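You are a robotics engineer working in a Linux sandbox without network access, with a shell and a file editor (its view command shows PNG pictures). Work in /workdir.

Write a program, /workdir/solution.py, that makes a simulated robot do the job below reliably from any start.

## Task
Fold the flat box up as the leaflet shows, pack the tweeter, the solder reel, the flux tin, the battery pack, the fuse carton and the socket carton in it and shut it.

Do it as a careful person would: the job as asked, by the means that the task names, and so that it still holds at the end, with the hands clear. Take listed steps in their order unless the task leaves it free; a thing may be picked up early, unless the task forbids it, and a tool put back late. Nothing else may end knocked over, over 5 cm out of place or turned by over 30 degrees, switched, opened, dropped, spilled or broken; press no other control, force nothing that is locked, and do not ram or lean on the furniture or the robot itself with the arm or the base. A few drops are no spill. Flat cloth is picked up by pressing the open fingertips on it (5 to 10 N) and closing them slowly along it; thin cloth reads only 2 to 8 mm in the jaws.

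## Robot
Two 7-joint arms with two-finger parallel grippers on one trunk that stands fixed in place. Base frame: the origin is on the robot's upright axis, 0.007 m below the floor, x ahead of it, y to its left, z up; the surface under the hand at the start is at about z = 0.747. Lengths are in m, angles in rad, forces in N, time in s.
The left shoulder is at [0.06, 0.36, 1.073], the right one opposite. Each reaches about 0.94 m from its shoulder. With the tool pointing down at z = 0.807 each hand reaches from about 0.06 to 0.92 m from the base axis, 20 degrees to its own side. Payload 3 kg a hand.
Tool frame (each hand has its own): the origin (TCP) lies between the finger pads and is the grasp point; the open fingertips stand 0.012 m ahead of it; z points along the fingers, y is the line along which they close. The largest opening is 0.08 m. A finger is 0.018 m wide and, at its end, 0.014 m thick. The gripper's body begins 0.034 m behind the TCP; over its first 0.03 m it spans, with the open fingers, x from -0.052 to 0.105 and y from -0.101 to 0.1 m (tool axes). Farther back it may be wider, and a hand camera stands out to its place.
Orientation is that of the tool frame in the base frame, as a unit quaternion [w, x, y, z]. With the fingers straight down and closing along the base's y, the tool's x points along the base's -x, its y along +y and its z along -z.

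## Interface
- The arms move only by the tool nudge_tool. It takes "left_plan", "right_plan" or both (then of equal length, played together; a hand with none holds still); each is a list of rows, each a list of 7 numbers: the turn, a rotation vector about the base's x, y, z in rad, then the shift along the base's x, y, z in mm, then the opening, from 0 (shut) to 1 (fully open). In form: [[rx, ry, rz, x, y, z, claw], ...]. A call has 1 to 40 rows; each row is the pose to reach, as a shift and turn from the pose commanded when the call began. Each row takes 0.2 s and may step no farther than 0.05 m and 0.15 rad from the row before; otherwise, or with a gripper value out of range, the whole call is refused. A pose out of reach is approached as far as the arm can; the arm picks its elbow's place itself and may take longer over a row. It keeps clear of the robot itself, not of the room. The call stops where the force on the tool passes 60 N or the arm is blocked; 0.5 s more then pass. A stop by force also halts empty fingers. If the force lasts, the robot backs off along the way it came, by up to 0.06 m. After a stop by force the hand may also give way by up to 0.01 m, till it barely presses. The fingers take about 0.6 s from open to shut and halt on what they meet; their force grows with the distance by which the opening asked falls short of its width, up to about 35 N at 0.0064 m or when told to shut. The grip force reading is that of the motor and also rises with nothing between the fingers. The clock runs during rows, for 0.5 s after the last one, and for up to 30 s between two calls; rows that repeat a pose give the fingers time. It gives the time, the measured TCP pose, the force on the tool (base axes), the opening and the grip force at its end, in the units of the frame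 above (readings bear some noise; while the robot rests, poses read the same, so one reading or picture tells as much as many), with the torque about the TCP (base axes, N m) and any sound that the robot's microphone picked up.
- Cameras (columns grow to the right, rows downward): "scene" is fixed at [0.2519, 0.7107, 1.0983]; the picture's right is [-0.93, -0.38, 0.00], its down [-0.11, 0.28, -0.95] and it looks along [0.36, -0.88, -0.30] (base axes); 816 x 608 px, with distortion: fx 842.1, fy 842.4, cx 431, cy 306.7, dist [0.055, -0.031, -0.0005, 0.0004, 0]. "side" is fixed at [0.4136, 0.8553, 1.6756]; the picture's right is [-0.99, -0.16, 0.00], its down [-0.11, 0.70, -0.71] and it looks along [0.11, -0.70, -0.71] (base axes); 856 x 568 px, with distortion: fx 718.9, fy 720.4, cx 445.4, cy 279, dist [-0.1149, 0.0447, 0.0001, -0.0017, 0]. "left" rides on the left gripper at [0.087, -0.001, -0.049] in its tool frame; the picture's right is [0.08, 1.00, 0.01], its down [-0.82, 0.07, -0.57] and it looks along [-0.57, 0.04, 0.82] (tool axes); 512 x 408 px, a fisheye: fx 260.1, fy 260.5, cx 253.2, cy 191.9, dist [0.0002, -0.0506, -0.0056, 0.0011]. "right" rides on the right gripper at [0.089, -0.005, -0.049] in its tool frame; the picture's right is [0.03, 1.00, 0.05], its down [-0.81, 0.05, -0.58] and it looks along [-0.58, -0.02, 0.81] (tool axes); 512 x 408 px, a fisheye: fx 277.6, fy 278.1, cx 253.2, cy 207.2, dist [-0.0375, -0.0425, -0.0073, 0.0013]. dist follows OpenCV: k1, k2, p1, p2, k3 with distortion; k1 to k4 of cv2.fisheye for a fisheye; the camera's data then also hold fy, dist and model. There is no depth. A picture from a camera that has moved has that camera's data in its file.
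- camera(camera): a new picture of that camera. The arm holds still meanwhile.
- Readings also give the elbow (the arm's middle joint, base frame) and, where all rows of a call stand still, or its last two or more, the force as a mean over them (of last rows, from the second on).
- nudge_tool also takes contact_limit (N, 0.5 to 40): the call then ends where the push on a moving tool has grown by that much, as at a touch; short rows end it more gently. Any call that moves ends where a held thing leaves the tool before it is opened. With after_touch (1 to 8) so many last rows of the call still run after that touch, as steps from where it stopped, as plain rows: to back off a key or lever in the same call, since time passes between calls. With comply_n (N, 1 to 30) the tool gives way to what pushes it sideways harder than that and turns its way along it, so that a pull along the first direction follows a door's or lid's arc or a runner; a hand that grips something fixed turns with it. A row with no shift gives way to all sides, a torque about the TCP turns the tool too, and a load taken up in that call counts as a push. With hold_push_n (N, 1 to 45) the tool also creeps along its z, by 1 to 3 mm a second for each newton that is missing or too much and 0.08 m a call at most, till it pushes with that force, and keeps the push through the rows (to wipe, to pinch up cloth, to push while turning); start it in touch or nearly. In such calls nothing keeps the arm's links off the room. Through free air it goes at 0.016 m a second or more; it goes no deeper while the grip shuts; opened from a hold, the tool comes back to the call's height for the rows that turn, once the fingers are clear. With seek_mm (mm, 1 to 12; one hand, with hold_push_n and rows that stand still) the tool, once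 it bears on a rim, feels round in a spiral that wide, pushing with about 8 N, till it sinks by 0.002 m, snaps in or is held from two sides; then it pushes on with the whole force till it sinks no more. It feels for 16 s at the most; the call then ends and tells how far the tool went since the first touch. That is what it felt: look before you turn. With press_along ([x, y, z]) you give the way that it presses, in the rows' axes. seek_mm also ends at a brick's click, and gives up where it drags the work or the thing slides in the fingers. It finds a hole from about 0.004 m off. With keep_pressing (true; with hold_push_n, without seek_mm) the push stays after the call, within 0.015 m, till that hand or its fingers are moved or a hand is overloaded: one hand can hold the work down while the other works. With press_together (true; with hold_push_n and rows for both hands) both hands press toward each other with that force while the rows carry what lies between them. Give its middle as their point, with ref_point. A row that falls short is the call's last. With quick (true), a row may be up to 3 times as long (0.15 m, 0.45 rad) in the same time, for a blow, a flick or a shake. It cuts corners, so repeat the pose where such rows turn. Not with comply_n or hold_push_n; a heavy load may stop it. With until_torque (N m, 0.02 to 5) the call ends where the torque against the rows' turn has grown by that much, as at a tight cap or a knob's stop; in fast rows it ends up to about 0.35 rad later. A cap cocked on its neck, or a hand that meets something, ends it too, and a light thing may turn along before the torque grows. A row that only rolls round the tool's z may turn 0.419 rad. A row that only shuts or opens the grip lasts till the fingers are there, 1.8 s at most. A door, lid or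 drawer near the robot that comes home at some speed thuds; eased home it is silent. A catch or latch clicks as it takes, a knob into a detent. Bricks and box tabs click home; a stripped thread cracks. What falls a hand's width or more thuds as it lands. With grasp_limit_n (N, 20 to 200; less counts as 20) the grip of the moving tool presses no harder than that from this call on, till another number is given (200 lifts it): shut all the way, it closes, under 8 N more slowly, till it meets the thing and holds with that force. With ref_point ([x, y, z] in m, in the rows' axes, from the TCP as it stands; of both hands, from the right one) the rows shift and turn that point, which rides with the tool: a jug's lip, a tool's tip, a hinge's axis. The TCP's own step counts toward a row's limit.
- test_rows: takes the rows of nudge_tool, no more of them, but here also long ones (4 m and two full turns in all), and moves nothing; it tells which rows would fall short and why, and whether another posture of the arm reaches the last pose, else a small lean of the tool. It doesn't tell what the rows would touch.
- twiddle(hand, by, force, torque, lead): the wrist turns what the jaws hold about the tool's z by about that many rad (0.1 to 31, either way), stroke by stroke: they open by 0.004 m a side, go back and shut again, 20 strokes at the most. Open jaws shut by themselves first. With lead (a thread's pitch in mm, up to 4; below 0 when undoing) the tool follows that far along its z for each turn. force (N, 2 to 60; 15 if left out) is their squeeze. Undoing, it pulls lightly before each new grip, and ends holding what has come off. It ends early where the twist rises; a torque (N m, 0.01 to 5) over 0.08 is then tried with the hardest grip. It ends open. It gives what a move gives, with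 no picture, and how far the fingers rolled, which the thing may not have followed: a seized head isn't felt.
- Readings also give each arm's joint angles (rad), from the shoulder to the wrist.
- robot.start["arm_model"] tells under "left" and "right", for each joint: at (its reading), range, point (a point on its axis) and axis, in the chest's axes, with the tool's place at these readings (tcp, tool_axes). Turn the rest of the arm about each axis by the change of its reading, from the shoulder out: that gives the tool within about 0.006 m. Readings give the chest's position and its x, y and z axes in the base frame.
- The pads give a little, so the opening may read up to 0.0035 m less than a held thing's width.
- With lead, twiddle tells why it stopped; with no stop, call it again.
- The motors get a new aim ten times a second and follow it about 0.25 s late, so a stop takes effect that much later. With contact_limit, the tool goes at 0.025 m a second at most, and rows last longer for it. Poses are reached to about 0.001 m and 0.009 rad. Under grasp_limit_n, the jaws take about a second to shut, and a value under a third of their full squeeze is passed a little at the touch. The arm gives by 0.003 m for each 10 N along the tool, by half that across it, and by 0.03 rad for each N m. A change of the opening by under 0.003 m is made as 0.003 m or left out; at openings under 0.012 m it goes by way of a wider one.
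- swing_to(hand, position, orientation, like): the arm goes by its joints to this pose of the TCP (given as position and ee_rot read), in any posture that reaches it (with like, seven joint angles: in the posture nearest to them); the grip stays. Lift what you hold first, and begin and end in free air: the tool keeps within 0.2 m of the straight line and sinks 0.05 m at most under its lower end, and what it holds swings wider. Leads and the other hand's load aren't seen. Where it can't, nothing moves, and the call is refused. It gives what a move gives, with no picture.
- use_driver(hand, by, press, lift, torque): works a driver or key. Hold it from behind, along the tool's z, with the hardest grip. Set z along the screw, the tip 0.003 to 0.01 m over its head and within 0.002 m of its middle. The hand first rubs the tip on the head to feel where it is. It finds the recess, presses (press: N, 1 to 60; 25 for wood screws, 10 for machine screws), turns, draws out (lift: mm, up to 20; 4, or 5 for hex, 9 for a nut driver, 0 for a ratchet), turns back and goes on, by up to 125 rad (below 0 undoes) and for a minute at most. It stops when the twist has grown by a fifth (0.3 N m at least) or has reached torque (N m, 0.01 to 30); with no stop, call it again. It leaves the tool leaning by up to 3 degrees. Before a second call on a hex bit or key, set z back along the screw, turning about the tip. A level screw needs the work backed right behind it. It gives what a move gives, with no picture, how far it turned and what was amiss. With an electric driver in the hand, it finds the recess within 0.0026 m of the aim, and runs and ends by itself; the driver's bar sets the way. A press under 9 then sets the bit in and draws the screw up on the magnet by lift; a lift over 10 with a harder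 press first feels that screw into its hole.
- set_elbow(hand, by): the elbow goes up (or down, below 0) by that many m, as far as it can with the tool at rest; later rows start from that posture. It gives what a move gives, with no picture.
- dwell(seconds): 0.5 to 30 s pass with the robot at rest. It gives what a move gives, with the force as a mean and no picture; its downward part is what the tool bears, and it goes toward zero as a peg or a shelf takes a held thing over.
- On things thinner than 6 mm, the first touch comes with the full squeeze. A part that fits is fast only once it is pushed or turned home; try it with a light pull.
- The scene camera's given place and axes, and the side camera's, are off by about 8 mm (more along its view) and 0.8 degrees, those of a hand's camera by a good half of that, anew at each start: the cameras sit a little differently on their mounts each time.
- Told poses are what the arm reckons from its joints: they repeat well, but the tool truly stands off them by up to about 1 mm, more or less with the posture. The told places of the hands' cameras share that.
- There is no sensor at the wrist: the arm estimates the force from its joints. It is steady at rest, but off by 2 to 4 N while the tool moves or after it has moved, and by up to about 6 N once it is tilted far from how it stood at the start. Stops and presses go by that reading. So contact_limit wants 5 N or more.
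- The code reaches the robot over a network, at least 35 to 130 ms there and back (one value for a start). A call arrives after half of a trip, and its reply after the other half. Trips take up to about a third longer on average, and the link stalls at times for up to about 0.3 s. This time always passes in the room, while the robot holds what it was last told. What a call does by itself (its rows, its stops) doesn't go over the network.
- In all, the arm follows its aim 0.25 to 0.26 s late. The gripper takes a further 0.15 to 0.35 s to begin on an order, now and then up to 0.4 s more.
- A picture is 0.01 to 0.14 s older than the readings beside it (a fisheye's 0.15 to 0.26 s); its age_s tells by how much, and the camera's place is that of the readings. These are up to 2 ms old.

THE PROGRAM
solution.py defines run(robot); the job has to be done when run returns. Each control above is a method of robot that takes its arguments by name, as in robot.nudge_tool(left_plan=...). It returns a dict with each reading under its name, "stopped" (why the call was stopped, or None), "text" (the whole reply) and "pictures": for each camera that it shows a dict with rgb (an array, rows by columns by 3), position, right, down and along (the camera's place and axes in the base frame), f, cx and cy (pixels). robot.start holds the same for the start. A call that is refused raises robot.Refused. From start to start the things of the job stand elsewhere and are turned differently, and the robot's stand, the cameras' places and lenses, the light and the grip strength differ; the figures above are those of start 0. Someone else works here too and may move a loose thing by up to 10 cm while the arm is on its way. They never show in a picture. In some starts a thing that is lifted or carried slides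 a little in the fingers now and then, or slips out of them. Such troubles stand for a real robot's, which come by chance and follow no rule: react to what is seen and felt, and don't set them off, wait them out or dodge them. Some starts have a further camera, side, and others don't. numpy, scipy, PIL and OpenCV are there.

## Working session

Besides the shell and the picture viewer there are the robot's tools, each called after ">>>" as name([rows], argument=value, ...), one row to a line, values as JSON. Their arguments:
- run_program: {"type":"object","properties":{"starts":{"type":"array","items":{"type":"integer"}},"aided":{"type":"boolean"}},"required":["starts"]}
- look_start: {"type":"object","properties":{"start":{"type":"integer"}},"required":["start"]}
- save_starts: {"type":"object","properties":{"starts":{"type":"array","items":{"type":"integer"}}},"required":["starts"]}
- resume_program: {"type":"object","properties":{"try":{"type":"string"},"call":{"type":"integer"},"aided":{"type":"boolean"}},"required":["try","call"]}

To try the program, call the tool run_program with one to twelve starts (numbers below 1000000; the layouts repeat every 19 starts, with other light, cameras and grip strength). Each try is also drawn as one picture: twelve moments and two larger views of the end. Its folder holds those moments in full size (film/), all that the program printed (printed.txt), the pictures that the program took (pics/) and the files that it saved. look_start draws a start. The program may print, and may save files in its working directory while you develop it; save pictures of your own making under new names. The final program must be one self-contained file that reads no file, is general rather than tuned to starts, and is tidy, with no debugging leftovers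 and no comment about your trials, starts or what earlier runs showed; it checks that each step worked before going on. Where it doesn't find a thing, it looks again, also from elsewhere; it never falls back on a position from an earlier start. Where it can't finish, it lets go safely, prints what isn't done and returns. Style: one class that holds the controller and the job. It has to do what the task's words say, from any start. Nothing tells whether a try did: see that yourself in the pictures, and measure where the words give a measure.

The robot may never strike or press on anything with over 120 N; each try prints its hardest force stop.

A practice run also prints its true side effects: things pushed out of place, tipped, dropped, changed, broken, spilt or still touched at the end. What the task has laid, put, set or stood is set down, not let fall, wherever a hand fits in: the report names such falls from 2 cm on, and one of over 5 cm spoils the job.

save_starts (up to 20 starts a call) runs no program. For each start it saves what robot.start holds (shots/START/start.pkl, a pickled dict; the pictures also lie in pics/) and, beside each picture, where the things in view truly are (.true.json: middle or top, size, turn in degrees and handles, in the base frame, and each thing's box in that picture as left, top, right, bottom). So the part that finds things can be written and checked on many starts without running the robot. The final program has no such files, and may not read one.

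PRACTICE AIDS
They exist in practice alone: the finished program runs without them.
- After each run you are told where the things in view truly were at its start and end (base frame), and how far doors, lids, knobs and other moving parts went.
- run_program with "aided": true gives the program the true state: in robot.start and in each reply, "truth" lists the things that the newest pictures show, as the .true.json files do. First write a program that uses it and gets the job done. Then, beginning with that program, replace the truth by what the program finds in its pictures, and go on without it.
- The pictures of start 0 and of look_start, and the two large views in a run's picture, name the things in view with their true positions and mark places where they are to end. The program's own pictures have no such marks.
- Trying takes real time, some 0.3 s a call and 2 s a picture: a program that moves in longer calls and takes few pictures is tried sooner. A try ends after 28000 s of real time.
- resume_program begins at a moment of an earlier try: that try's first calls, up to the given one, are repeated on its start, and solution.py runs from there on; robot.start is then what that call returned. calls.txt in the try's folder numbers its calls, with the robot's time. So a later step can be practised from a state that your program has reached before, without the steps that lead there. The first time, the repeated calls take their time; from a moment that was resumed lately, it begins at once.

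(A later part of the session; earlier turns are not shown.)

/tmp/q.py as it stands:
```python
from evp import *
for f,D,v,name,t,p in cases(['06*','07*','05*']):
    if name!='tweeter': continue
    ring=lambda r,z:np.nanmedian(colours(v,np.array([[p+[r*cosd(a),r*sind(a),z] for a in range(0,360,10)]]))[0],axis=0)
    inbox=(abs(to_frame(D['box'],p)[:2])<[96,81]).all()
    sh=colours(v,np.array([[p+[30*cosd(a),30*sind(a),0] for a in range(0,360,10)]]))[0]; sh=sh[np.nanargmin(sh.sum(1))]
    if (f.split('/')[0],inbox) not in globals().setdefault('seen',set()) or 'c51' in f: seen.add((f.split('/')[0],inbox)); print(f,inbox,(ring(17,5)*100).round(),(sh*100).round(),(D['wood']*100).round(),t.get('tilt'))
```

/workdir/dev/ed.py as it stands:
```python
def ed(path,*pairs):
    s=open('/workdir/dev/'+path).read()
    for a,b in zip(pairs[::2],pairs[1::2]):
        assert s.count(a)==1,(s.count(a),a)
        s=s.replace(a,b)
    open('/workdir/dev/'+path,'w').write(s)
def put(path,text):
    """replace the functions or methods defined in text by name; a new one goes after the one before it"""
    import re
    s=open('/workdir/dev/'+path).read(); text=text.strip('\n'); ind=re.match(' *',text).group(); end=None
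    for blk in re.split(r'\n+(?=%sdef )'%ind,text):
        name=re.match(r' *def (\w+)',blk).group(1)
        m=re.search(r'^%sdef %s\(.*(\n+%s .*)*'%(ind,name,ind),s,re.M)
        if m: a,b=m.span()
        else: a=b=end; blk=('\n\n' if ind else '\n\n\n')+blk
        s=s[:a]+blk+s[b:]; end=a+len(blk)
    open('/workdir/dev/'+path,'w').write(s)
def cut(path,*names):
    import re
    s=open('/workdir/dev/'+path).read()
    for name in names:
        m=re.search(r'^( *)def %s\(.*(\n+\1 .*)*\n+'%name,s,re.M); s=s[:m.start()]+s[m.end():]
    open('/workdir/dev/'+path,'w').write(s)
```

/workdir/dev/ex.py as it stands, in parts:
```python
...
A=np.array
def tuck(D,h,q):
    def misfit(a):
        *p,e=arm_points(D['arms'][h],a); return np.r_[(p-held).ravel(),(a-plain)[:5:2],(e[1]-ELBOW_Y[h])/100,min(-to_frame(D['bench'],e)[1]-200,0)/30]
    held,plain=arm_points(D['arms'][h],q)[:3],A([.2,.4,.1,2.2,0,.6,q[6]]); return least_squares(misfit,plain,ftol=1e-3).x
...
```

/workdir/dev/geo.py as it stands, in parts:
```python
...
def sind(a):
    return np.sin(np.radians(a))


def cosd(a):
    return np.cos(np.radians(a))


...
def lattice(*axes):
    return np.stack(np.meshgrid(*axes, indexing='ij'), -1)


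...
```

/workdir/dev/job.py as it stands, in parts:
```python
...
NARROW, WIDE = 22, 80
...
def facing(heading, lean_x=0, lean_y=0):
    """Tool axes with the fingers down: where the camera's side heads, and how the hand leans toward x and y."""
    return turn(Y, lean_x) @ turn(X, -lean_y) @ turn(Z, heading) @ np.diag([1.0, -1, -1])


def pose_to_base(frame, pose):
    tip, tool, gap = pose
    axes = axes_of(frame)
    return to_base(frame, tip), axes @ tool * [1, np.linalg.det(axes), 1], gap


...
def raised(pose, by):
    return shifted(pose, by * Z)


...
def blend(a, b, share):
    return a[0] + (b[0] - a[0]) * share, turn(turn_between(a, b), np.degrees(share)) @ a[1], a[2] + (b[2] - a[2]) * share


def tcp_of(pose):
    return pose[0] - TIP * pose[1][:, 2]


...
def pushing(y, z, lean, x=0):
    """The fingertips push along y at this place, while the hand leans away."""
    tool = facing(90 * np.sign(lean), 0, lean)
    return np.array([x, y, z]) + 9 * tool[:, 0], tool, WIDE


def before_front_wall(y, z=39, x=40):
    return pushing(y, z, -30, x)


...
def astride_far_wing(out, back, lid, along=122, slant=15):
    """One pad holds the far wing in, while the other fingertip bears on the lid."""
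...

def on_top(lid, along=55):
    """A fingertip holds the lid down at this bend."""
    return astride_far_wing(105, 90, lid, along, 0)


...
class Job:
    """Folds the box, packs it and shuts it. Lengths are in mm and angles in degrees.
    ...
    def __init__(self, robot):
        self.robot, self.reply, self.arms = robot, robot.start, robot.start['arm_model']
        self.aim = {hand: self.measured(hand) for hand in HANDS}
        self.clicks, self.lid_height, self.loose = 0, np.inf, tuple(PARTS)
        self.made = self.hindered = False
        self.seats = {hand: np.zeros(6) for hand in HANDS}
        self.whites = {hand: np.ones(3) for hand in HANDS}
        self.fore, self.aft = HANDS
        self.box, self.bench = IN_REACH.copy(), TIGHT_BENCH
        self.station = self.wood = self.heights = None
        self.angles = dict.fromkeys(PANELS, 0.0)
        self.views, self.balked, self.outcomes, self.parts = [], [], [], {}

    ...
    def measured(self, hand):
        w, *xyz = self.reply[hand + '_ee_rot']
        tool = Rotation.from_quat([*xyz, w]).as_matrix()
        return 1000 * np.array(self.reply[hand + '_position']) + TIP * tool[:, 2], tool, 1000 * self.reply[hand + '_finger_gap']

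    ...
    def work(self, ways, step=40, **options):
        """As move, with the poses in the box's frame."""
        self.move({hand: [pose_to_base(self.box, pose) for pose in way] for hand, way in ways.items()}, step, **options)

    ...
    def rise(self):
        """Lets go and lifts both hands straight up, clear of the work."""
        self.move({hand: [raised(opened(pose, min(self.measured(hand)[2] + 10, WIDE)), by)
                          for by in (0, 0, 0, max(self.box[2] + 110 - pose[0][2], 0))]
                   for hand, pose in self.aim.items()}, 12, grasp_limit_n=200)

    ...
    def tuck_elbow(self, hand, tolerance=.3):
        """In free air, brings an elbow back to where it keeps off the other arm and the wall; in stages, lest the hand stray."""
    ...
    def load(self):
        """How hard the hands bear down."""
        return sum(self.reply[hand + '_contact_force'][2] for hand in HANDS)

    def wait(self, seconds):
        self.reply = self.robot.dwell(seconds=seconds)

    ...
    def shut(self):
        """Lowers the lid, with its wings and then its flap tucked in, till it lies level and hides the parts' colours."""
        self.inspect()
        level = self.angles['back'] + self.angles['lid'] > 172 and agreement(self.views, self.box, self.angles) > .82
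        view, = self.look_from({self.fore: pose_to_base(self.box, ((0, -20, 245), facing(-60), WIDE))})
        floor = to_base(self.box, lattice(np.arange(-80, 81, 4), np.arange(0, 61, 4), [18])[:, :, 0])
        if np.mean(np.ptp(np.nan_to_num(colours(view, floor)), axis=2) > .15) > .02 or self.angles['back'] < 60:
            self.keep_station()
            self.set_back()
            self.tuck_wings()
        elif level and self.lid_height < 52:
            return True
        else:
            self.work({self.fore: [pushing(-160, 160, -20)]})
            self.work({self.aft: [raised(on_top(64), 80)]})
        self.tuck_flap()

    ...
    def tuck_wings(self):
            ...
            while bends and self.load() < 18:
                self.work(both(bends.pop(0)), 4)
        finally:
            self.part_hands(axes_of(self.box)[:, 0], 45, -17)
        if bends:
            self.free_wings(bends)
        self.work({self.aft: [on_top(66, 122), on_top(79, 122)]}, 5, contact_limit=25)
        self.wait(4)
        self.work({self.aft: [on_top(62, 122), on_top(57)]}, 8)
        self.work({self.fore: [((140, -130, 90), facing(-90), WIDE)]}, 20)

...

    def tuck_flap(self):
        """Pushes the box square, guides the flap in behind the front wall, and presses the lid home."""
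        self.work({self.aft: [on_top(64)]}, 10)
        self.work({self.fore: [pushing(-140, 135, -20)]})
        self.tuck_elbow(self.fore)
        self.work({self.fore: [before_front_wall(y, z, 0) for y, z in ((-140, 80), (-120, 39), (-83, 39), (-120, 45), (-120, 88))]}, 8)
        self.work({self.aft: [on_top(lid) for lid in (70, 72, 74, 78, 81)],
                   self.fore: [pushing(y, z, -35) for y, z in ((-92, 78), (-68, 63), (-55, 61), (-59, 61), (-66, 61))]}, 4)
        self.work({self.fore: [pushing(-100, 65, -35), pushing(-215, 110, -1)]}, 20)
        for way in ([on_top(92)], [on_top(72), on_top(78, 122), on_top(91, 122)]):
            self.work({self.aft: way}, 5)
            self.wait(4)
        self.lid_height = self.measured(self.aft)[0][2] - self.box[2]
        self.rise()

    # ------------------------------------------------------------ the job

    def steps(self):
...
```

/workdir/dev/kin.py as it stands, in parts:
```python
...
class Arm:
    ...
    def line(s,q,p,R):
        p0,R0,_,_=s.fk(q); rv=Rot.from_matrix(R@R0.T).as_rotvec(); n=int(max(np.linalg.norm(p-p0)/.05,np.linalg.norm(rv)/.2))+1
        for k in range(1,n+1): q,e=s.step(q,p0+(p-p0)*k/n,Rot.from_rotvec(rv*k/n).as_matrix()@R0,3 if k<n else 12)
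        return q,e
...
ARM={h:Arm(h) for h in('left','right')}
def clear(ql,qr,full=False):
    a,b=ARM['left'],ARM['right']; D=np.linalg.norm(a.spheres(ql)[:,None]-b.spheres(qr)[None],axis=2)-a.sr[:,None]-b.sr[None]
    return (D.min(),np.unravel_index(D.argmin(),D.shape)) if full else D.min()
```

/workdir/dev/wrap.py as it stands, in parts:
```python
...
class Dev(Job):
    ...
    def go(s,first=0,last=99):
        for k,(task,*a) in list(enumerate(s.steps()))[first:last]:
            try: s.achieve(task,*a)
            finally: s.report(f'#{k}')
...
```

```bash
cd /workdir/dev; cut -c1-220 ../runs/139_start62/rep.txt; ./H 139_start62 110 24 | cut -c1-130
```

```text
736 1234s #14 0.95 b[2. 1. 1.] y0 fl=65/70
787 1313s #16 0.85 b[2. 1. 1.] y0 
969 1680s #17 0.00 b[1. 0. 1.] y0 in=94/89 to=84/89 li=49/71 ba=6/22 w+=66/52 be-=103/92 be+=103/90
811 sb:928 l[-2 -77 22] f[2 -1 10] g10 r[-100 164 164] f[-1 -4 -1] b[1 1 1] li=13 ba=57
812 sb:928 l[-2 -77 22] f[2 -1 9] g10 r[-100 233 113] f[1 0 -1] b[1 1 1] li=10 ba=34
813 tw:944 l[-2 -77 22] f[1 1 9] g10 r[-86 182 134] f[0 0 -3] b[1 1 1] ba=46
814 tw:945 l[0 -149 110] f[2 1 -1] b[2 -1 1]
816 tw:947 l[176 158 122] f[0 0 -1] b[3 -4 1]
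817 tw:950 l[136 158 123] f[9 0 -2] g79 r[-52 184 135] f[-10 0 -3] b[8 -7 1] w-=88 ba=43 w+=118
818 tw:953 l[137 -30 111] f[9 0 4] g79 r[-51 5 135] f[-9 0 -2] b[5 -122 29] y1 t20 li=86 w-=94 ba=23 w+=114 be-=84
819 tw:955 l[137 -35 108] f[9 1 5] g79 r[-51 0 133] f[-8 -2 1] b[6 -126 24] y1 t16 li=90 ba=16
820 tw:955 l[137 -39 104] f[8 0 6] g79 r[-52 -4 131] f[-6 1 5] b[5 -127 20] y1 t13 li=92 ba=13
821 tw:955 l[137 -43 99] f[6 -1 6] g79 r[-52 -7 127] f[-7 1 6] b[6 -127 16] y1 t10 li=94 ba=10
822 tw:955 l[137 -46 95] f[7 -2 6] g79 r[-52 -10 122] f[-6 1 6] b[6 -127 11] y1 t7 li=96 fl=70 w-=92 ba=7
823 tw:955 l[137 -49 90] f[9 -1 3] g79 r[-52 -13 119] f[-7 -1 7] b[8 -120 2] y2 t1 li=101 ba=1 w+=110
824 tw:955 l[138 -52 85] f[9 -1 3] g79 r[-52 -15 112] f[-9 -1 7] b[8 -107 1] y4 li=108 fl=67 w-=94 be-=136 be+=104
825 tw:955 l[138 -56 79] f[8 -1 0] g79 r[-52 -18 107] f[-6 -2 5] b[8 -96 1] y5 li=114 ba=-1 be-=158 be+=123
826 tw:955 l[138 -58 73] f[8 -1 -2] g79 r[-51 -19 101] f[-9 0 4] b[10 -85 2] y6 li=120 w-=92 w+=114 be-=170 be+=136
827 tw:955 l[138 -61 68] f[8 -2 -2] g79 r[-52 -22 96] f[-6 1 5] b[9 -80 2] y6 li=125 fl=63 w+=110 be-=172 be+=150
828 part_hands:279 l[181 -60 68] f[0 -1 2] r[-64 -23 91] f[2 -1 -2] b[36 -73 1] y10 li=109 fl=61 ba=21 w+=92 be+=172
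829 tw:960 r[-65 -29 72] f[0 0 1] b[35 -74 1] y11 li=124 w-=97 w+=97
830 tw:961 b[35 -74 1] y11
831 tw:962 r[-65 45 78] f[2 -3 -2] b[38 -78 1] y11 li=107 w-=93 ba=27 w+=93
832 tw:963 l[139 -129 90] f[1 1 0] b[11 -95 1] y6 li=101 w-=91 w+=91
833 tf:976 r[-65 42 72] f[0 -1 -1] b[11 -95 1] y6
834 tf:977 l[-1 -148 132] f[1 0 -1] b[11 -95 1] y6
836 tf:979 l[-1 -147 76] f[2 2 -2] b[11 -95 1] y6
837 tf:979 l[0 -127 34] f[1 2 -1] b[11 -95 1] y6
838 tf:979 l[-1 -91 35] f[2 2 -2] b[12 -98 1] y7 li=81 w-=55 ba=24 be-=104
839 tf:979 l[0 -127 40] f[2 1 -2] b[12 -99 1] y7
840 tf:979 l[0 -127 84] f[1 3 -2] b[12 -99 1] y7
841 tf:980 l[0 -99 73] f[3 2 -1] r[-64 39 67] f[2 0 0] b[13 -105 1] y8 li=79
842 tf:980 l[0 -75 59] f[1 1 -1] r[-65 39 65] f[1 0 0] b[14 -107 1] y9 be+=103
843 tf:980 l[-1 -62 56] f[3 0 -2] r[-64 38 63] f[0 0 0] b[14 -108 1] y9
844 tf:980 l[-1 -65 56] f[2 2 -2] r[-65 37 59] f[1 0 0] b[15 -110 1] y9
845 tf:980 l[0 -73 56] f[3 2 -2] r[-64 36 56] f[1 1 0] b[15 -111 1] y10
846 tf:982 l[0 -107 60] f[1 2 -1] b[16 -112 1] y10 li=77
847 tf:982 l[-1 -225 110] f[1 1 -1] b[16 -113 1] y10
848 tf:984 r[-65 35 46] f[1 0 0] b[17 -116 1] y11
849 tf:985 b[17 -116 1] y11
850 tf:984 r[-65 38 65] f[-1 -1 -2] b[17 -116 1] y11 li=75
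851 tf:984 r[-65 -28 74] f[1 1 -3] b[35 -163 1] y21
852 tf:984 r[-65 -31 46] f[-1 0 -1] b[38 -169 1] y23
853 tf:985 b[38 -169 1] y23
854 rise:273 l[-1 -224 110] f[2 1 -1] r[-65 -32 110] f[1 1 -4] b[38 -169 1] y23
867 hover:259 l[-1 -78 95] f[1 0 0] g30 b[1 0 1]
871 gfw:726 l[0 -77 22] f[2 0 1] g10 b[1 1 1] ba=23
872 slide_box:627 l[1 99 22] f[1 0 -1] g10 b[33 171 1] y-23
873 rise:273 l[-1 -78 111] f[1 0 -1] g20 r[-97 58 240] f[-1 0 -1] b[1 1 1] to=85
882 hover:259 l[0 -79 95] f[2 -1 0] g30 b[2 0 1]
886 gfw:726 l[0 -78 22] f[1 0 0] g10 b[2 1 1]
887 hover:259 r[-54 256 211] f[0 -1 0] b[2 1 1]
888 hover:259 r[-66 274 182] f[0 -2 -2] b[1 1 1]
889 hover:259 r[-77 289 153] f[0 -2 -2] b[2 1 1]
890 hover:259 r[-88 306 124] f[0 0 -4] b[2 1 1]
891 hover:259 r[-100 322 97] f[1 -1 0] b[2 0 1]
894 sb:924 l[0 -78 22] f[2 0 9] g10 b[1 1 1] li=73
896 sb:926 l[0 -78 22] f[1 2 9] g10 r[-100 205 139] f[1 -1 -4] b[1 1 1] ba=21
897 sb:926 l[0 -78 22] f[1 1 9] g10 r[-99 30 171] f[1 0 -2] b[1 1 1] li=85 ba=27
```

```bash
cd /workdir/dev; ls ../runs/136_start62/14*.pkl; cat > t62.py <<'EOF'
import sys; sys.path.insert(0,'/workdir/dev')
from wrap import *
def t(j): j.split=1; Job.tuck_flap(j); j.split=0
Dev.tuck_flap=t
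def run(robot):
    job.ATTEMPTS=2
    j=Dev(robot,'136_start62/1479')
    try: j.go(17,18)
    except (RuntimeError,TimeoutError) as e: print(e)
EOF
cp t62.py ../solution.py
```

```text
../runs/136_start62/1459.pkl
../runs/136_start62/1468.pkl
../runs/136_start62/1479.pkl
../runs/136_start62/1484.pkl
```

>>> resume_program(try="136_start62", call=1479, aided=true)

```text
start 62: the program ran to its end; ended at 2720 s after 102 calls; force stops 0; side effects: none; picture: runs/140_start62/film.png
truly, at the start (base frame, m): flat box middle [0.532, 0.061, 0.736], turned -176.0 degrees; tweeter middle [0.587, 0.359, 0.745], turned 160.0 degrees; flat box inside top [0.532, 0.059, 0.738], turned -176.0 degrees; solder reel middle [0.679, -0.215, 0.745], turned 140.0 degrees; flux tin middle [0.504, 0.292, 0.744], turned -41.0 degrees; battery pack middle [0.394, -0.275, 0.742], turned -67.0 degrees; fuse carton middle [0.61, 0.291, 0.744], turned -178.0 degrees; socket carton middle [0.552, -0.312, 0.744], turned 127.0 degrees; flat box inner wall middle [0.521, 0.216, 0.736], turned to 0.0 degrees (shut 90.0, open 0.0); flat box wall top middle [0.523, 0.191, 0.736], turned to -0.0 degrees (shut 90.0, open 0.0); flat box front wall middle [0.525, 0.165, 0.736], turned to -0.0 degrees (shut 90.0, open 0.0); flat box left front ear middle [0.643, 0.176, 0.736], turned to -0.0 degrees (shut 90.0, open 0.0); flat box lid middle [0.546, -0.142, 0.736], turned to 0.0 degrees (shut 90.0, open 0.0); flat box lid flap middle [0.553, -0.236, 0.736], turned to 0.0 degrees (shut 90.0, open 0.0); flat box left lid wing middle [0.655, -0.137, 0.736], turned to 0.0 degrees (shut 90.0, open 0.0); flat box back wall middle [0.539, -0.043, 0.736], turned to -0.0 degrees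 (shut 90.0, open 0.0)
truly, at the end (base frame, m): flat box middle [0.531, 0.144, 0.736], turned -172.0 degrees; tweeter middle [0.537, 0.102, 0.748], turned -173.0 degrees; flat box inside top [0.531, 0.142, 0.738], turned -172.0 degrees; solder reel middle [0.584, 0.115, 0.748], turned 98.0 degrees; flux tin middle [0.486, 0.099, 0.747], turned 9.0 degrees; battery pack middle [0.525, 0.166, 0.745], turned 8.0 degrees; fuse carton middle [0.47, 0.157, 0.747], turned -172.0 degrees; socket carton middle [0.574, -0.355, 0.744], turned -180.0 degrees; flat box left lid wing middle [0.624, 0.146, 0.809], turned to 86.8 degrees (shut 90.0, open 0.0); flat box lid middle [0.534, 0.121, 0.822], turned to 65.0 degrees (shut 90.0, open 0.0); flat box lid flap middle [0.522, 0.202, 0.858], turned to 48.7 degrees (shut 90.0, open 0.0); flat box left side middle [0.626, 0.157, 0.759], turned to 89.3 degrees (shut 90.0, open 0.0); flat box left back ear middle [0.612, 0.076, 0.759], turned to 89.0 degrees (shut 90.0, open 0.0); flat box wall top middle [0.52, 0.222, 0.781], turned to 86.1 degrees (shut 90.0, open 0.0); flat box back wall middle [0.542, 0.06, 0.759], turned to 82.4 degrees (shut 90.0, open 0.0); flat box front wall middle [0.519, 0.225, 0.759], turned to 89.4 degrees (shut 90.0, open 0.0)
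truly, parts that move: flat box inner wall turns from 90 (shut) to 0 (open) degrees: 0 at the start, 0 to 93.9 on the way, 93 at the end; flat box wall top turns from 90 (shut) to 0 (open) degrees: -0 at the start, -0 to 87.2 on the way, 86.1 at the end; flat box front wall turns from 90 (shut) to 0 (open) degrees: -0 at the start, -0 to 89.6 on the way, 89.4 at the end; flat box left front ear turns from 90 (shut) to 0 (open) degrees: -0 at the start, -0 to -0 on the way, -0 at the end; flat box lid turns from 90 (shut) to 0 (open) degrees: 0 at the start, 0 to 87.5 on the way, 65 at the end; flat box lid flap turns from 90 (shut) to 0 (open) degrees: 0 at the start, 0 to 123.3 on the way, 48.7 at the end; flat box left lid wing turns from 90 (shut) to 0 (open) degrees: 0 at the start, 0 to 102.7 on the way, 86.8 at the end; flat box back wall turns from 90 (shut) to 0 (open) degrees: -0 at the start, -0 to 90.6 on the way, 82.4 at the end
shutting the lid
```

```bash
cd /workdir/dev; cut -c1-220 ../runs/140_start62/rep.txt; ./F 140_start62 1505 1565 | sed 's/tuck_wings/tw/; s/tuck_flap/tf/'| cut -c1-130
```

```text
1581 2720s #17 0.00 b[ 1. -58. 1.] y5 li=65/64 fl=49/58 w-=87/89 ba=82/83 w+=88/85
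1505 set_back:927 l[-1 -77 22] f[2 -1 10] g10 b[0 2 1]
1506 set_back:928 l[-2 -77 22] f[2 -1 10] g10 r[-100 176 157] f[-1 -2 -2] b[0 2 1] li=12 ba=53
1507 set_back:928 l[-1 -77 22] f[2 -2 10] g10 r[-99 233 113] f[0 -1 -2] b[0 2 1] li=10 ba=36
1508 tw:944 l[-1 -77 22] f[2 0 9] g10 r[-86 182 134] f[0 0 -1] b[0 2 1] ba=46
1509 tw:945 l[-1 -150 109] f[1 1 0] b[1 1 1]
1511 tw:947 l[177 157 122] f[0 0 0] b[1 0 1]
1512 tw:950 l[136 157 124] f[8 0 -2] g79 r[-51 183 134] f[-10 1 -4] b[4 0 1] w-=96 w+=115
1513 tw:953 l[137 -31 110] f[8 0 -1] g79 r[-52 5 138] f[-6 2 3] b[1 -15 1] y1 li=52 w-=102 ba=75 w+=103
1514 tw:955 l[137 -37 105] f[10 -1 -1] g79 r[-52 1 133] f[-7 2 2] b[0 -14 1] y1 li=54
1515 tw:955 l[138 -41 101] f[10 -3 -1] g79 r[-53 -3 129] f[-6 2 2] b[-1 -13 1] y1 li=56 w+=101
1516 tw:955 l[138 -45 97] f[9 -3 -1] g79 r[-52 -6 126] f[-8 3 5] b[-1 -12 1] y1 ba=77
1517 tw:955 l[138 -48 91] f[10 -4 -3] g79 r[-52 -8 121] f[-9 1 5] b[-1 -10 1] y1 li=60
1518 tw:955 l[138 -51 88] f[11 -5 0] g79 r[-53 -11 118] f[-10 1 7] b[-2 -9 1] y1 ba=79 w+=99 be-=96
1519 tw:955 l[138 -54 84] f[12 -5 0] g79 r[-53 -14 114] f[-10 3 10] b[-2 -7 1] y2 ba=81 be-=104 s-=90 s+=90
1520 tw:955 l[139 -57 78] f[13 -6 -3] g78 r[-54 -16 109] f[-9 4 9] b[-3 -5 1] y2 li=62 be-=110
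1521 tw:955 l[139 -60 72] f[13 -5 -4] g78 r[-53 -19 103] f[-11 3 6] b[-2 -1 2] y2 t1 ba=84 w+=94
1522 tw:955 l[140 -63 66] f[12 -5 -4] g78 r[-53 -20 97] f[-12 3 7] b[-1 1 3] y2 t1 li=67
1523 part_hands:279 l[181 -61 67] f[1 0 -1] r[-65 -23 92] f[3 -2 -3] b[-8 1 1] y1 w-=88 ba=88 w+=89
1524 tw:960 r[-64 -29 71] f[2 0 0] b[-8 2 1] li=78 ba=90
1525 tw:961 b[-8 1 1]
1526 tw:962 r[-65 45 79] f[0 -2 2] b[-9 9 1] li=69 ba=84 be-=89
1527 tw:963 l[140 -129 90] f[2 1 1] b[-9 9 1]
1528 tf:976 r[-65 42 72] f[1 0 0] b[-9 9 1] li=74
1529 tf:977 l[0 -148 132] f[3 3 0] b[-9 9 1]
1532 tf:979 l[0 -148 76] f[1 1 0] b[-9 8 1]
1533 tf:979 l[0 -127 34] f[2 2 0] b[-9 7 1]
1534 tf:979 l[0 -90 34] f[1 2 0] b[-9 7 1]
1535 tf:979 l[0 -128 40] f[1 2 0] b[-9 7 1]
1536 tf:979 l[0 -128 84] f[2 1 -2] b[-10 7 1]
1537 tf:980 l[0 -100 73] f[2 2 0] r[-65 39 67] f[0 -2 1] b[-10 8 1] li=76 ba=85
1538 tf:980 l[0 -76 58] f[3 0 -2] r[-65 40 65] f[0 -1 1] b[-10 9 1] li=78 fl=79
1539 tf:980 l[-1 -64 57] f[2 -3 2] r[-65 40 65] f[0 3 3] b[-10 17 1] fl=84
1540 tf:980 l[0 -66 56] f[1 -1 1] r[-66 37 65] f[1 2 8] b[-11 16 1] fl=86 ba=88
1541 tf:980 l[0 -73 56] f[1 2 0] r[-64 36 57] f[1 0 2] b[-9 18 1] li=82 fl=60 ba=90
1542 tf:982 l[0 -107 59] f[2 1 0] b[-9 18 1]
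1543 tf:982 l[0 -224 110] f[2 1 0] b[-9 18 1]
1544 tf:984 r[-66 35 51] f[1 0 10] b[-11 17 1] li=86 fl=33
1545 tf:985 r[-66 35 51] f[1 0 10] b[-11 17 1]
1546 tf:984 r[-65 38 65] f[2 0 -1] b[-10 15 1] li=80 fl=51 ba=86
1547 tf:984 r[-64 -28 73] f[1 0 -2] b[-8 -50 1] y2 li=76
1548 tf:984 r[-66 -33 51] f[3 0 10] b[-9 -46 1] y2 li=87 fl=29 ba=90
1549 tf:985 r[-66 -33 51] f[3 0 10] b[-9 -46 1] y2
1550 rise:273 l[0 -224 110] f[2 1 0] r[-64 -31 110] f[0 -3 -4] b[-8 -54 1] y2 li=66 fl=49 ba=83
1558 shut:915 l[0 -169 157] f[2 0 0] b[0 1 1] y-1
1559 shut:916 r[-64 42 152] f[1 2 -2] b[0 1 1] y-1
1560 tf:976 r[-65 42 73] f[1 -2 2] b[0 3 1] y-1 li=72
1561 tf:977 l[0 -149 132] f[3 0 0] b[0 4 1] y-1
1563 tf:979 l[0 -148 76] f[1 1 0] b[-1 1 1] y-1
1564 tf:979 l[0 -128 34] f[3 1 1] b[-1 1 1] y-1
1565 tf:979 l[0 -91 34] f[2 1 -1] b[-1 1 1] y-1
```

```bash
cd /workdir/dev; cat ex3.py | head -40; python - <<'EOF'
from ed import *
put('job.py','''
def on_top(lid, along):
    """A fingertip holds the lid down at this bend."""
    return astride_far_wing(105, 90, lid, along, 0)


def astride_back_wall(lid, y=83):
    """One fingertip backs the box at this place, while the other holds the lid down at this bend."""
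    tool = facing(0, 0, 25)
    bearing = y - WIDE * cosd(25)
    return np.array([-20, bearing, 48 + (81.5 - bearing) * cosd(lid) / sind(lid)]) - WIDE / 2 * tool[:, 1], tool, WIDE
''')
put('job.py','''
    def tuck_flap(self):
        """Squares the box between the hands, guides the flap in behind the front wall, and presses the lid home."""
        self.work({self.aft: [astride_back_wall(56, 112)]}, 10)
        self.work({self.fore: [pushing(-140, 135, -20)]})
        self.tuck_elbow(self.fore)
        self.work({self.fore: [before_front_wall(y, z, 0) for y, z in ((-140, 80), (-120, 39), (-84, 39))]}, 8)
        self.work({self.aft: [astride_back_wall(71)]}, 5)
        self.work({self.fore: [before_front_wall(-120, z, 0) for z in (45, 88)] + [pushing(-92, 80, -35), pushing(-64, 63, -35)]}, 6)
        self.work({self.aft: [astride_back_wall(81)], self.fore: [pushing(-65, 61, -35)]}, 4)
        self.work({self.fore: [pushing(-100, 65, -35), pushing(-215, 110, -1)]}, 20)
        self.work({self.aft: [astride_back_wall(95)]}, 4)
        self.wait(4)
        self.proud = self.measured(self.aft)[0][2] - self.box[2] - astride_back_wall(90)[0][2]
        self.work({self.aft: [astride_back_wall(85), astride_back_wall(80, 100)]}, 4)
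        self.rise()
''')
ed('job.py',"on_top(62, 122), on_top(57)]","on_top(62, 122), on_top(57, 55)]",
"raised(on_top(64), 80)","raised(astride_back_wall(56, 112), 80)",
"self.lid_height < 52","self.proud < 4","self.clicks, self.lid_height, self.loose","self.clicks, self.proud, self.loose")
EOF
grep -n "lid_height\|on_top" job.py | cut -c1-140
```

```text
exec(open('ex.py').read().split("W={")[0])
import re
for run in ('132_start62','132_start58','132_start74','113_start32','113_start33','113_start34','113_start35','113_start36','113_start37'):
    try: n=int([l for l in open(f'/workdir/runs/{run}/rep.txt') if '#16' in l][0].split()[0])
    except Exception: continue
    D=pickle.load(open(f'/workdir/runs/{run}/{n}.pkl','rb')); box=D['box']; F,B=D['fore'],D['aft']
    if F=='left' and run[:3]=='113': continue
    m=[int(l.split()[0]) for l in open(f'/workdir/runs/{run}/log.txt') if 'tuck_wings' in l and re.search(r'\[ ?-?\d+ -1[45]\d 1[01]\d\]',l)][0]
    J={e[0]:e[2] for e in map(eval,open(f'/workdir/runs/{run}/joints.txt'))}; Q=dict(zip(HANDS,map(A,J[m]))); Q[F]=tuck(D,F,Q[F])
    P={F:(A([0,-150,110.]),facing(-90),80),B:astride_far_wing(122,62,27)}; out=[]; q4=0
    for h,w in [(B,astride_far_wing(122,38,10,135)),(B,astride_far_wing(122,44,12)),(F,((150,-100,120),facing(-100,15),80)),(F,at_near_wing(135,66,29)),(F,at_near_wing(128,44,12)),(F,at_near_wing(85,44,12)),(B,astride_far_wing(85,44,12)),(F,at_near_wing(85,55,20)),(B,astride_far_wing(85,55,20)),(F,at_near_wing(85,66,29)),(B,astride_far_wing(85,66,29))]:
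        w=(A(w[0],float),*w[1:]); c=[]
        for s in np.linspace(0,1,6)[1:]:
            p=pose_to_base(box,blend(P[h],w,s)); Q[h],e=kin.ARM[h].line(Q[h],tcp_of(p)/1000,p[1]); c.append(1000*kin.clear(*Q.values())-1e3*(e>1e-3)); q4=max(q4,Q[h][3])
        P[h]=w; out.append(int(min(c)))
    print(run,box.round(),F,out,'q4 %.2f'%q4)
120:def on_top(lid, along):
967:        self.work({self.aft: [on_top(66, 122), on_top(79, 122)]}, 5, contact_limit=25)
969:        self.work({self.aft: [on_top(62, 122), on_top(57, 55)]}, 8)
```

```bash
cd /workdir/dev; cat > ex4.py <<'EOF'
exec(open('ex.py').read().split("W={")[0])
import re
a,b=on_top(57,55),astride_back_wall(56,112)
for s in np.linspace(0,1,7):
    t,R,g=blend(a,b,s); o=[]
    for f in (1,-1):
        c=t+lattice([-9,9],[f*40,f*53.5],[0]).reshape(-1,3)@R.T
        o.append((c.mean(0).round(),round(min((c[:,2]-48)*sind(57)+(c[:,1]-81.5)*cosd(57)),1)))
    print(o)
for run in ('132_start62','132_start58','132_start74','132_start71','132_start72','132_start73','132_start67','132_start64','113_start33','113_start34','113_start35','113_start36','113_start37'):
    try: n=int([l for l in open(f'/workdir/runs/{run}/rep.txt') if '#16' in l][0].split()[0])
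    except Exception: continue
    D=pickle.load(open(f'/workdir/runs/{run}/{n}.pkl','rb')); box=D['box']; F,B=D['fore'],D['aft']
    if F=='left' and run[:3]=='113': continue
    m=[int(l.split()[0]) for l in open(f'/workdir/runs/{run}/log.txt') if 'tuck_flap' in l][0]-1
    J={e[0]:e[2] for e in map(eval,open(f'/workdir/runs/{run}/joints.txt'))}; Q=dict(zip(HANDS,map(A,J[m])))
    P={F:(A([140,-130,90.]),facing(-90),80),B:a}; out=[]; lim=9
    for k,(h,w) in enumerate([(B,b),(F,pushing(-140,135,-20)),(F,before_front_wall(-120,39,0)),(F,before_front_wall(-84,39,0)),(B,astride_back_wall(71)),(F,pushing(-92,80,-35)),(F,pushing(-64,63,-35)),(B,astride_back_wall(81)),(F,pushing(-215,110,-1)),(B,astride_back_wall(95))]):
        w=(A(w[0],float),*w[1:]); c=[]
        for s in np.linspace(0,1,6)[1:]:
            p=pose_to_base(box,blend(P[h],w,s)); Q[h],e=kin.ARM[h].line(Q[h],tcp_of(p)/1000,p[1]); c.append(1000*kin.clear(*Q.values())-1e3*(e>1e-3))
        P[h]=w; out.append(int(min(c)))
        if k==1: Q[F]=tuck(D,F,Q[F])
    print(run,box.round(),F,out,Q[B].round(1))
EOF
python ex4.py; sed -n '/^def clear/,/^$/p' kin.py | cut -c1-260
```

```text
[(array([-18.,  45.,  78.]), np.float64(0.2)), (array([-112.,   45.,   78.]), np.float64(0.2))]
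[(array([-12.,  38.,  78.]), np.float64(-3.5)), (array([-103.,   62.,   72.]), np.float64(4.4))]
[(array([-10.,  33.,  78.]), np.float64(-6.0)), (array([-90.,  78.,  65.]), np.float64(7.9))]
[(array([-10.,  29.,  79.]), np.float64(-7.0)), (array([-75.,  92.,  58.]), np.float64(10.5))]
[(array([-12.,  27.,  79.]), np.float64(-6.5)), (array([-58., 104.,  52.]), np.float64(12.2))]
[(array([-16.,  29.,  79.]), np.float64(-4.4)), (array([-39., 113.,  45.]), np.float64(12.7))]
[(array([-20.,  33.,  79.]), np.float64(-1.0)), (array([-20., 118.,  40.]), np.float64(12.0))]
132_start62 [530.  29. 735. 180.] left [77, 128, 126, 100, 73, 76, 68, 67, 76, 133] [ 0.6  0.6  0.   2.1  1.1  0.4 -0.4]
132_start58 [562.  29. 749. 186.] left [66, 100, 127, 102, 74, 77, 68, 67, 77, 140] [ 0.7  0.7 -0.2  1.9  1.   0.6 -0.4]
132_start74 [540.  29. 731. 176.] left [88, 130, 130, 105, 79, 82, 74, 69, 81, 132] [ 0.4  0.6  0.2  2.1  1.   0.3 -0.3]
132_start71 [561.  31. 742. 183.] left [82, 130, 138, 112, 86, 89, 74, 69, 88, 143] [ 0.4  0.7  0.2  2.   0.8  0.4 -0.2]
132_start72 [558.  30. 748. 180.] left [83, 131, 133, 107, 80, 83, 74, 69, 83, 138] [ 0.4  0.6  0.2  2.   0.8  0.4 -0.2]
132_start73 [551.  30. 740. 185.] left [80, 130, 136, 110, 83, 86, 74, 69, 86, 144] [ 0.4  0.7  0.2  2.   0.8  0.4 -0.3]
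132_start67 [555.  30. 746. 176.] left [89, 131, 130, 104, 78, 81, 73, 69, 81, 131] [ 0.4  0.6  0.1  2.   0.9  0.3 -0.2]
132_start64 [537.  30. 741. 180.] left [79, 128, 121, 94, 67, 70, 62, 61, 71, 131] [ 0.6  0.6  0.   2.   1.   0.4 -0.4]
def clear(ql,qr,full=False):
    a,b=ARM['left'],ARM['right']; D=np.linalg.norm(a.spheres(ql)[:,None]-b.spheres(qr)[None],axis=2)-a.sr[:,None]-b.sr[None]
    return (D.min(),np.unravel_index(D.argmin(),D.shape)) if full else D.min()
```

>>> resume_program(try="136_start62", call=1479, aided=true)

```text
start 62: the program ran to its end; ended at 2762 s after 125 calls; force stops 0; side effects: spares front is still touched; spares lid is still touched; picture: runs/141_start62/film.png
truly, at the start (base frame, m): flat box middle [0.532, 0.061, 0.736], turned -176.0 degrees; tweeter middle [0.587, 0.359, 0.745], turned 160.0 degrees; flat box inside top [0.532, 0.059, 0.738], turned -176.0 degrees; solder reel middle [0.679, -0.215, 0.745], turned 140.0 degrees; flux tin middle [0.504, 0.292, 0.744], turned -41.0 degrees; battery pack middle [0.394, -0.275, 0.742], turned -67.0 degrees; fuse carton middle [0.61, 0.291, 0.744], turned -178.0 degrees; socket carton middle [0.552, -0.312, 0.744], turned 127.0 degrees; flat box inner wall middle [0.521, 0.216, 0.736], turned to 0.0 degrees (shut 90.0, open 0.0); flat box wall top middle [0.523, 0.191, 0.736], turned to -0.0 degrees (shut 90.0, open 0.0); flat box front wall middle [0.525, 0.165, 0.736], turned to -0.0 degrees (shut 90.0, open 0.0); flat box left front ear middle [0.643, 0.176, 0.736], turned to -0.0 degrees (shut 90.0, open 0.0); flat box lid middle [0.546, -0.142, 0.736], turned to 0.0 degrees (shut 90.0, open 0.0); flat box lid flap middle [0.553, -0.236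, 0.736], turned to 0.0 degrees (shut 90.0, open 0.0); flat box left lid wing middle [0.655, -0.137, 0.736], turned to 0.0 degrees (shut 90.0, open 0.0); flat box back wall middle [0.539, -0.043, 0.736], turned to -0.0 degrees (shut 90.0, open 0.0)
truly, at the end (base frame, m): flat box middle [0.525, 0.04, 0.736], turned -171.0 degrees; tweeter middle [0.533, -0.006, 0.748], turned -172.0 degrees; flat box inside top [0.526, 0.038, 0.738], turned -171.0 degrees; solder reel middle [0.58, 0.015, 0.748], turned 100.0 degrees; flux tin middle [0.479, -0.002, 0.747], turned 8.0 degrees; battery pack middle [0.521, 0.058, 0.745], turned 8.0 degrees; fuse carton middle [0.465, 0.05, 0.747], turned -172.0 degrees; socket carton middle [0.574, -0.355, 0.744], turned -180.0 degrees; flat box wall top middle [0.512, 0.117, 0.781], turned to 89.2 degrees (shut 90.0, open 0.0); flat box front wall middle [0.512, 0.121, 0.759], turned to 89.4 degrees (shut 90.0, open 0.0); flat box left lid wing middle [0.635, 0.005, 0.838], turned to 52.9 degrees (shut 90.0, open 0.0); flat box lid middle [0.536, -0.025, 0.842], turned to 58.7 degrees (shut 90.0, open 0.0); flat box left side middle [0.621, 0.056, 0.759], turned to 89.3 degrees (shut 90.0, open 0.0); flat box lid flap middle [0.527, 0.03, 0.908], turned to 60.7 degrees (shut 90.0, open 0.0); flat box left back ear middle [0.608, -0.025, 0.759], turned to 90.9 degrees (shut 90.0, open 0.0); flat box right side middle [0.43, 0.024, 0.759], turned to 89.3 degrees (shut 90.0, open 0.0)
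truly, parts that move: flat box inner wall turns from 90 (shut) to 0 (open) degrees: 0 at the start, 0 to 94.1 on the way, 87.4 at the end; flat box wall top turns from 90 (shut) to 0 (open) degrees: -0 at the start, -0 to 91.7 on the way, 89.2 at the end; flat box front wall turns from 90 (shut) to 0 (open) degrees: -0 at the start, -0 to 90.6 on the way, 89.4 at the end; flat box left front ear turns from 90 (shut) to 0 (open) degrees: -0 at the start, -0 to -0 on the way, -0 at the end; flat box lid turns from 90 (shut) to 0 (open) degrees: 0 at the start, 0 to 76.6 on the way, 58.7 at the end; flat box lid flap turns from 90 (shut) to 0 (open) degrees: 0 at the start, 0 to 67.9 on the way, 60.7 at the end; flat box left lid wing turns from 90 (shut) to 0 (open) degrees: 0 at the start, 0 to 101.8 on the way, 52.9 at the end; flat box back wall turns from 90 (shut) to 0 (open) degrees: -0 at the start, -0 to 91.7 on the way, 49.9 at the end
Setback in shutting the lid: out of reach
shutting the lid
```

```bash
cd /workdir/dev; cut -c1-220 ../runs/141_start62/rep.txt; ./F 141_start62 1520 1580 | sed 's/tuck_wings/tw/; s/tuck_flap/tf/'| cut -c1-130
```

```text
  ! 1602 tuck_wings ['left hand out of reach, approached as far as the arm can: row 5 (row 5: the arm would meet']
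  ! 1603 rise ['left hand out of reach, approached as far as the arm can: row 4 (row 4: the arm would meet']
1604 2762s #17 0.00 b[ 5. -11. 1.] y9 in=87/89 li=59/90 fl=61/77 ba=60/72 w+=53/87
1520 free_wings:974 l[40 -157 56] f[3 0 0] b[-6 -18 1] y1 li=56
1521 free_wings:976 l[40 -138 35] f[3 1 0] b[-6 -19 1] y2
1522 free_wings:978 r[-65 -16 108] f[1 -1 0] b[-6 -20 1] y2 ba=85
1523 free_wings:978 r[-65 -19 102] f[1 -2 -1] b[-6 -21 1] y2
1524 free_wings:978 r[-64 -21 97] f[1 0 0] b[-7 -21 1] y2 li=58 ba=88
1525 free_wings:978 r[-64 -23 92] f[0 -1 2] b[-7 -21 1] y2
1526 free_wings:976 l[39 -133 35] f[2 1 -1] b[-7 -21 1] y2
1527 free_wings:976 l[39 -128 35] f[2 1 -1] b[-7 -21 1] y2
1528 free_wings:976 l[39 -123 34] f[2 2 -1] b[-7 -21 1] y2 ba=90
1529 free_wings:976 l[39 -118 35] f[2 0 -1] b[-7 -21 1] y2
1530 free_wings:976 l[39 -113 35] f[2 0 -1] b[-7 -21 1] y2
1531 free_wings:976 l[39 -108 35] f[1 -2 -1] b[-8 -17 1] y2
1532 free_wings:976 l[39 -103 35] f[2 -1 0] b[-8 -11 1] y3 li=60 s+=89
1533 free_wings:979 l[39 -142 56] f[3 2 -1] b[-8 -12 1] y3
1534 tw:967 r[-65 -29 72] f[1 0 1] b[-9 -12 1] y4 li=77
1535 tw:968 b[-9 -12 1] y4
1536 tw:969 r[-65 46 78] f[2 -2 0] b[-9 -17 1] y4 li=61 ba=79 be-=89
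1537 tw:970 l[140 -130 90] f[0 -1 0] b[-9 -19 1] y4 w+=86 be+=89
1538 tf:983 r[-20 76 60] f[-2 -2 -3] b[-13 -50 1] y5 li=54 w-=58 ba=68 w+=64
1539 tf:984 l[-1 -148 132] f[2 1 -1] b[-13 -58 1] y4 li=52 ba=64
1542 tf:986 l[0 -148 76] f[1 1 0] b[-12 -64 1] y4
1543 tf:986 l[-4 -131 51] f[5 -6 49] b[-14 -61 1] y4 in=89 to=90
1544 tf:986 l[-6 -96 51] f[2 -6 44] b[-16 -26 1] y4 ba=84
1545 tf:987 l[-8 -102 51] f[1 -20 43] r[-23 60 58] f[2 29 2] g77 b[-20 -32 1] y5 li=44 fl=68 ba=92 be-=116 be+=117
1546 tf:988 l[-4 -126 51] f[1 6 29] b[-16 -54 1] y5 in=87 to=92 li=52 fl=60 ba=85 be-=91 be+=92
1547 tf:988 l[0 -127 84] f[0 1 -1] b[-14 -65 1] y6 li=57 fl=47 ba=75
1548 tf:988 l[0 -99 75] f[2 2 -1] b[-10 -100 1] y5 li=48 ba=57
1549 tf:988 l[-1 -71 58] f[3 1 0] b[-10 -100 1] y5
1550 tf:989 l[0 -72 56] f[2 1 0] r[-20 47 43] f[-1 0 -1] b[-10 -104 1] y5 w+=53
1551 tf:990 l[0 -107 60] f[2 3 -1] b[-10 -104 1] y5
1552 tf:990 l[-1 -225 110] f[1 1 0] b[-10 -104 1] y5
1553 tf:991 r[-20 47 25] f[0 -2 -1] b[-9 -108 1] y5
1554 tf:992 b[-9 -108 1] y5
1555 tf:994 r[-20 47 37] f[0 0 -4] b[-9 -108 1] y5
1556 tf:994 r[-20 64 41] f[0 -1 -2] b[-9 -108 1] y5 li=44 ba=51
1557 rise:280 l[-1 -224 110] f[2 1 0] r[-20 64 110] f[0 -1 -3] b[-9 -108 1] y5 fl=65 w-=53
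1569 hover:266 l[-1 -78 95] f[2 -1 0] g30 b[1 0 1]
1573 grip_front_wall:733 l[-1 -78 22] f[2 1 2] g10 b[1 0 1]
1574 slide_box:634 l[13 30 22] f[2 -1 0] g10 b[21 108 1] y-5 ba=50
1575 rise:280 l[0 -78 110] f[0 0 -1] g20 r[-77 125 240] f[0 -1 -3] b[1 1 1]
```

```bash
cd /workdir/dev; python - <<'EOF'
from ed import *
put('job.py','''
def astride_back_wall(lid, y=83, lean=25):
    """One fingertip backs the box at this place, while the other holds the lid down at this bend."""
    tool, bearing = facing(0, 0, lean), y - WIDE * cosd(lean)
    return np.array([-20, bearing, 48 + (81.5 - bearing) * cosd(lid) / sind(lid)]) - WIDE / 2 * tool[:, 1], tool, WIDE
''')
ed('job.py',"self.work({self.aft: [astride_back_wall(56, 112)]}, 10)","self.work({self.aft: [on_top(64)]}, 10)",
"[astride_back_wall(71)]}, 5)","[astride_back_wall(63, 116, 10), astride_back_wall(64, 108), astride_back_wall(71)]}, 5)",
"on_top(57, 55)","on_top(57)","def on_top(lid, along):","def on_top(lid, along=55):","raised(astride_back_wall(56, 112), 80)","raised(on_top(64), 80)")
EOF
cat q.py; python q.py 141_start62 140_start62 136_start62 | cut -c1-200
```

```text
import pickle,glob,sys,re,warnings; warnings.simplefilter('ignore')
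from job import *
np.set_printoptions(precision=0,suppress=True)
for r in sys.argv[1:]:
    n0=int([l for l in open(f'../runs/{r}/rep.txt') if '#16' in l][0].split()[0]); print(r)
    for n in sorted(int(f.split('/')[-1][:-4]) for f in glob.glob(f'../runs/{r}/[0-9]*.pkl')):
        if n<=n0: continue
        D=pickle.load(open(f'../runs/{r}/{n}.pkl','rb')); b=D['T']['flat box']
        V=[{**v,'rgb':np.float32(v['rgb']),'grey':np.float32(v['rgb']).mean(2)} for v in D['views']]
        print(' ',n,to_frame(D['box'],np.array(b['centre'])*1000),round((b['yaw']-D['box'][3]+180)%360-180),'ag %.2f'%agreement(V,D['box'],D['angles']),' '.join(f"{k}={D['tangles'].get(k,0):.0f}/{D['angles'][k]:.0f}" for k in LID_STATES[0]),'h %.0f'%D['lid_height'])Traceback (most recent call last):
  File "/workdir/dev/q.py", line 5, in <module>
    n0=int([l for l in open(f'../runs/{r}/rep.txt') if '#16' in l][0].split()[0]); print(r)
           ~~~~~~~~~~~~~~~~~~~~~~~~~~~~~~~~~~~~~~~~~~~~~~~~~~~~~~~^^^
IndexError: list index out of range
```

>>> resume_program(try="136_start62", call=1479, aided=true)

```text
start 62: the program ran to its end; ended at 2804 s after 149 calls; force stops 0; side effects: none; picture: runs/142_start62/film.png
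truly, at the start (base frame, m): flat box middle [0.532, 0.061, 0.736], turned -176.0 degrees; tweeter middle [0.587, 0.359, 0.745], turned 160.0 degrees; flat box inside top [0.532, 0.059, 0.738], turned -176.0 degrees; solder reel middle [0.679, -0.215, 0.745], turned 140.0 degrees; flux tin middle [0.504, 0.292, 0.744], turned -41.0 degrees; battery pack middle [0.394, -0.275, 0.742], turned -67.0 degrees; fuse carton middle [0.61, 0.291, 0.744], turned -178.0 degrees; socket carton middle [0.552, -0.312, 0.744], turned 127.0 degrees; flat box inner wall middle [0.521, 0.216, 0.736], turned to 0.0 degrees (shut 90.0, open 0.0); flat box wall top middle [0.523, 0.191, 0.736], turned to -0.0 degrees (shut 90.0, open 0.0); flat box front wall middle [0.525, 0.165, 0.736], turned to -0.0 degrees (shut 90.0, open 0.0); flat box left front ear middle [0.643, 0.176, 0.736], turned to -0.0 degrees (shut 90.0, open 0.0); flat box lid middle [0.546, -0.142, 0.736], turned to 0.0 degrees (shut 90.0, open 0.0); flat box lid flap middle [0.553, -0.236, 0.736], turned to 0.0 degrees (shut 90.0, open 0.0); flat box left lid wing middle [0.655, -0.137, 0.736], turned to 0.0 degrees (shut 90.0, open 0.0); flat box back wall middle [0.539, -0.043, 0.736], turned to -0.0 degrees (shut 90.0, open 0.0)
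truly, at the end (base frame, m): flat box middle [0.408, -0.025, 0.736], turned 157.0 degrees; tweeter middle [0.455, -0.107, 0.748], turned -177.0 degrees; flat box inside top [0.407, -0.027, 0.738], turned 157.0 degrees; solder reel middle [0.473, -0.06, 0.748], turned 67.0 degrees; flux tin middle [0.436, -0.074, 0.747], turned -21.0 degrees; battery pack middle [0.486, -0.013, 0.745], turned -23.0 degrees; fuse carton middle [0.429, -0.017, 0.747], turned 168.0 degrees; socket carton middle [0.574, -0.355, 0.744], turned -180.0 degrees; flat box left side middle [0.497, -0.063, 0.759], turned to 88.8 degrees (shut 90.0, open 0.0); flat box wall top middle [0.439, 0.047, 0.781], turned to 85.3 degrees (shut 90.0, open 0.0); flat box inner wall middle [0.437, 0.043, 0.76], turned to 93.7 degrees (shut 90.0, open 0.0); flat box front wall middle [0.44, 0.05, 0.759], turned to 89.4 degrees (shut 90.0, open 0.0); flat box left back ear middle [0.443, -0.125, 0.759], turned to 91.2 degrees (shut 90.0, open 0.0); flat box left lid wing middle [0.457, -0.189, 0.831], turned to 2.2 degrees (shut 90.0, open 0.0); flat box lid flap middle [0.359, -0.14, 0.914], turned to 61.6 degrees (shut 90.0, open 0.0); flat box lid middle [0.356, -0.146, 0.828], turned to 64.1 degrees (shut 90.0, open 0.0)
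truly, parts that move: flat box inner wall turns from 90 (shut) to 0 (open) degrees: 0 at the start, 0 to 93.8 on the way, 93.7 at the end; flat box wall top turns from 90 (shut) to 0 (open) degrees: -0 at the start, -0 to 86.8 on the way, 85.3 at the end; flat box front wall turns from 90 (shut) to 0 (open) degrees: -0 at the start, -0 to 90.5 on the way, 89.4 at the end; flat box left front ear turns from 90 (shut) to 0 (open) degrees: -0 at the start, -0 to -0 on the way, -0 at the end; flat box lid turns from 90 (shut) to 0 (open) degrees: 0 at the start, 0 to 111.3 on the way, 64.1 at the end; flat box lid flap turns from 90 (shut) to 0 (open) degrees: 0 at the start, 0 to 105.8 on the way, 61.6 at the end; flat box left lid wing turns from 90 (shut) to 0 (open) degrees: 0 at the start, -24.7 to 97.8 on the way, 2.2 at the end; flat box back wall turns from 90 (shut) to 0 (open) degrees: -0 at the start, -0 to 82.9 on the way, 20.3 at the end
shutting the lid
```

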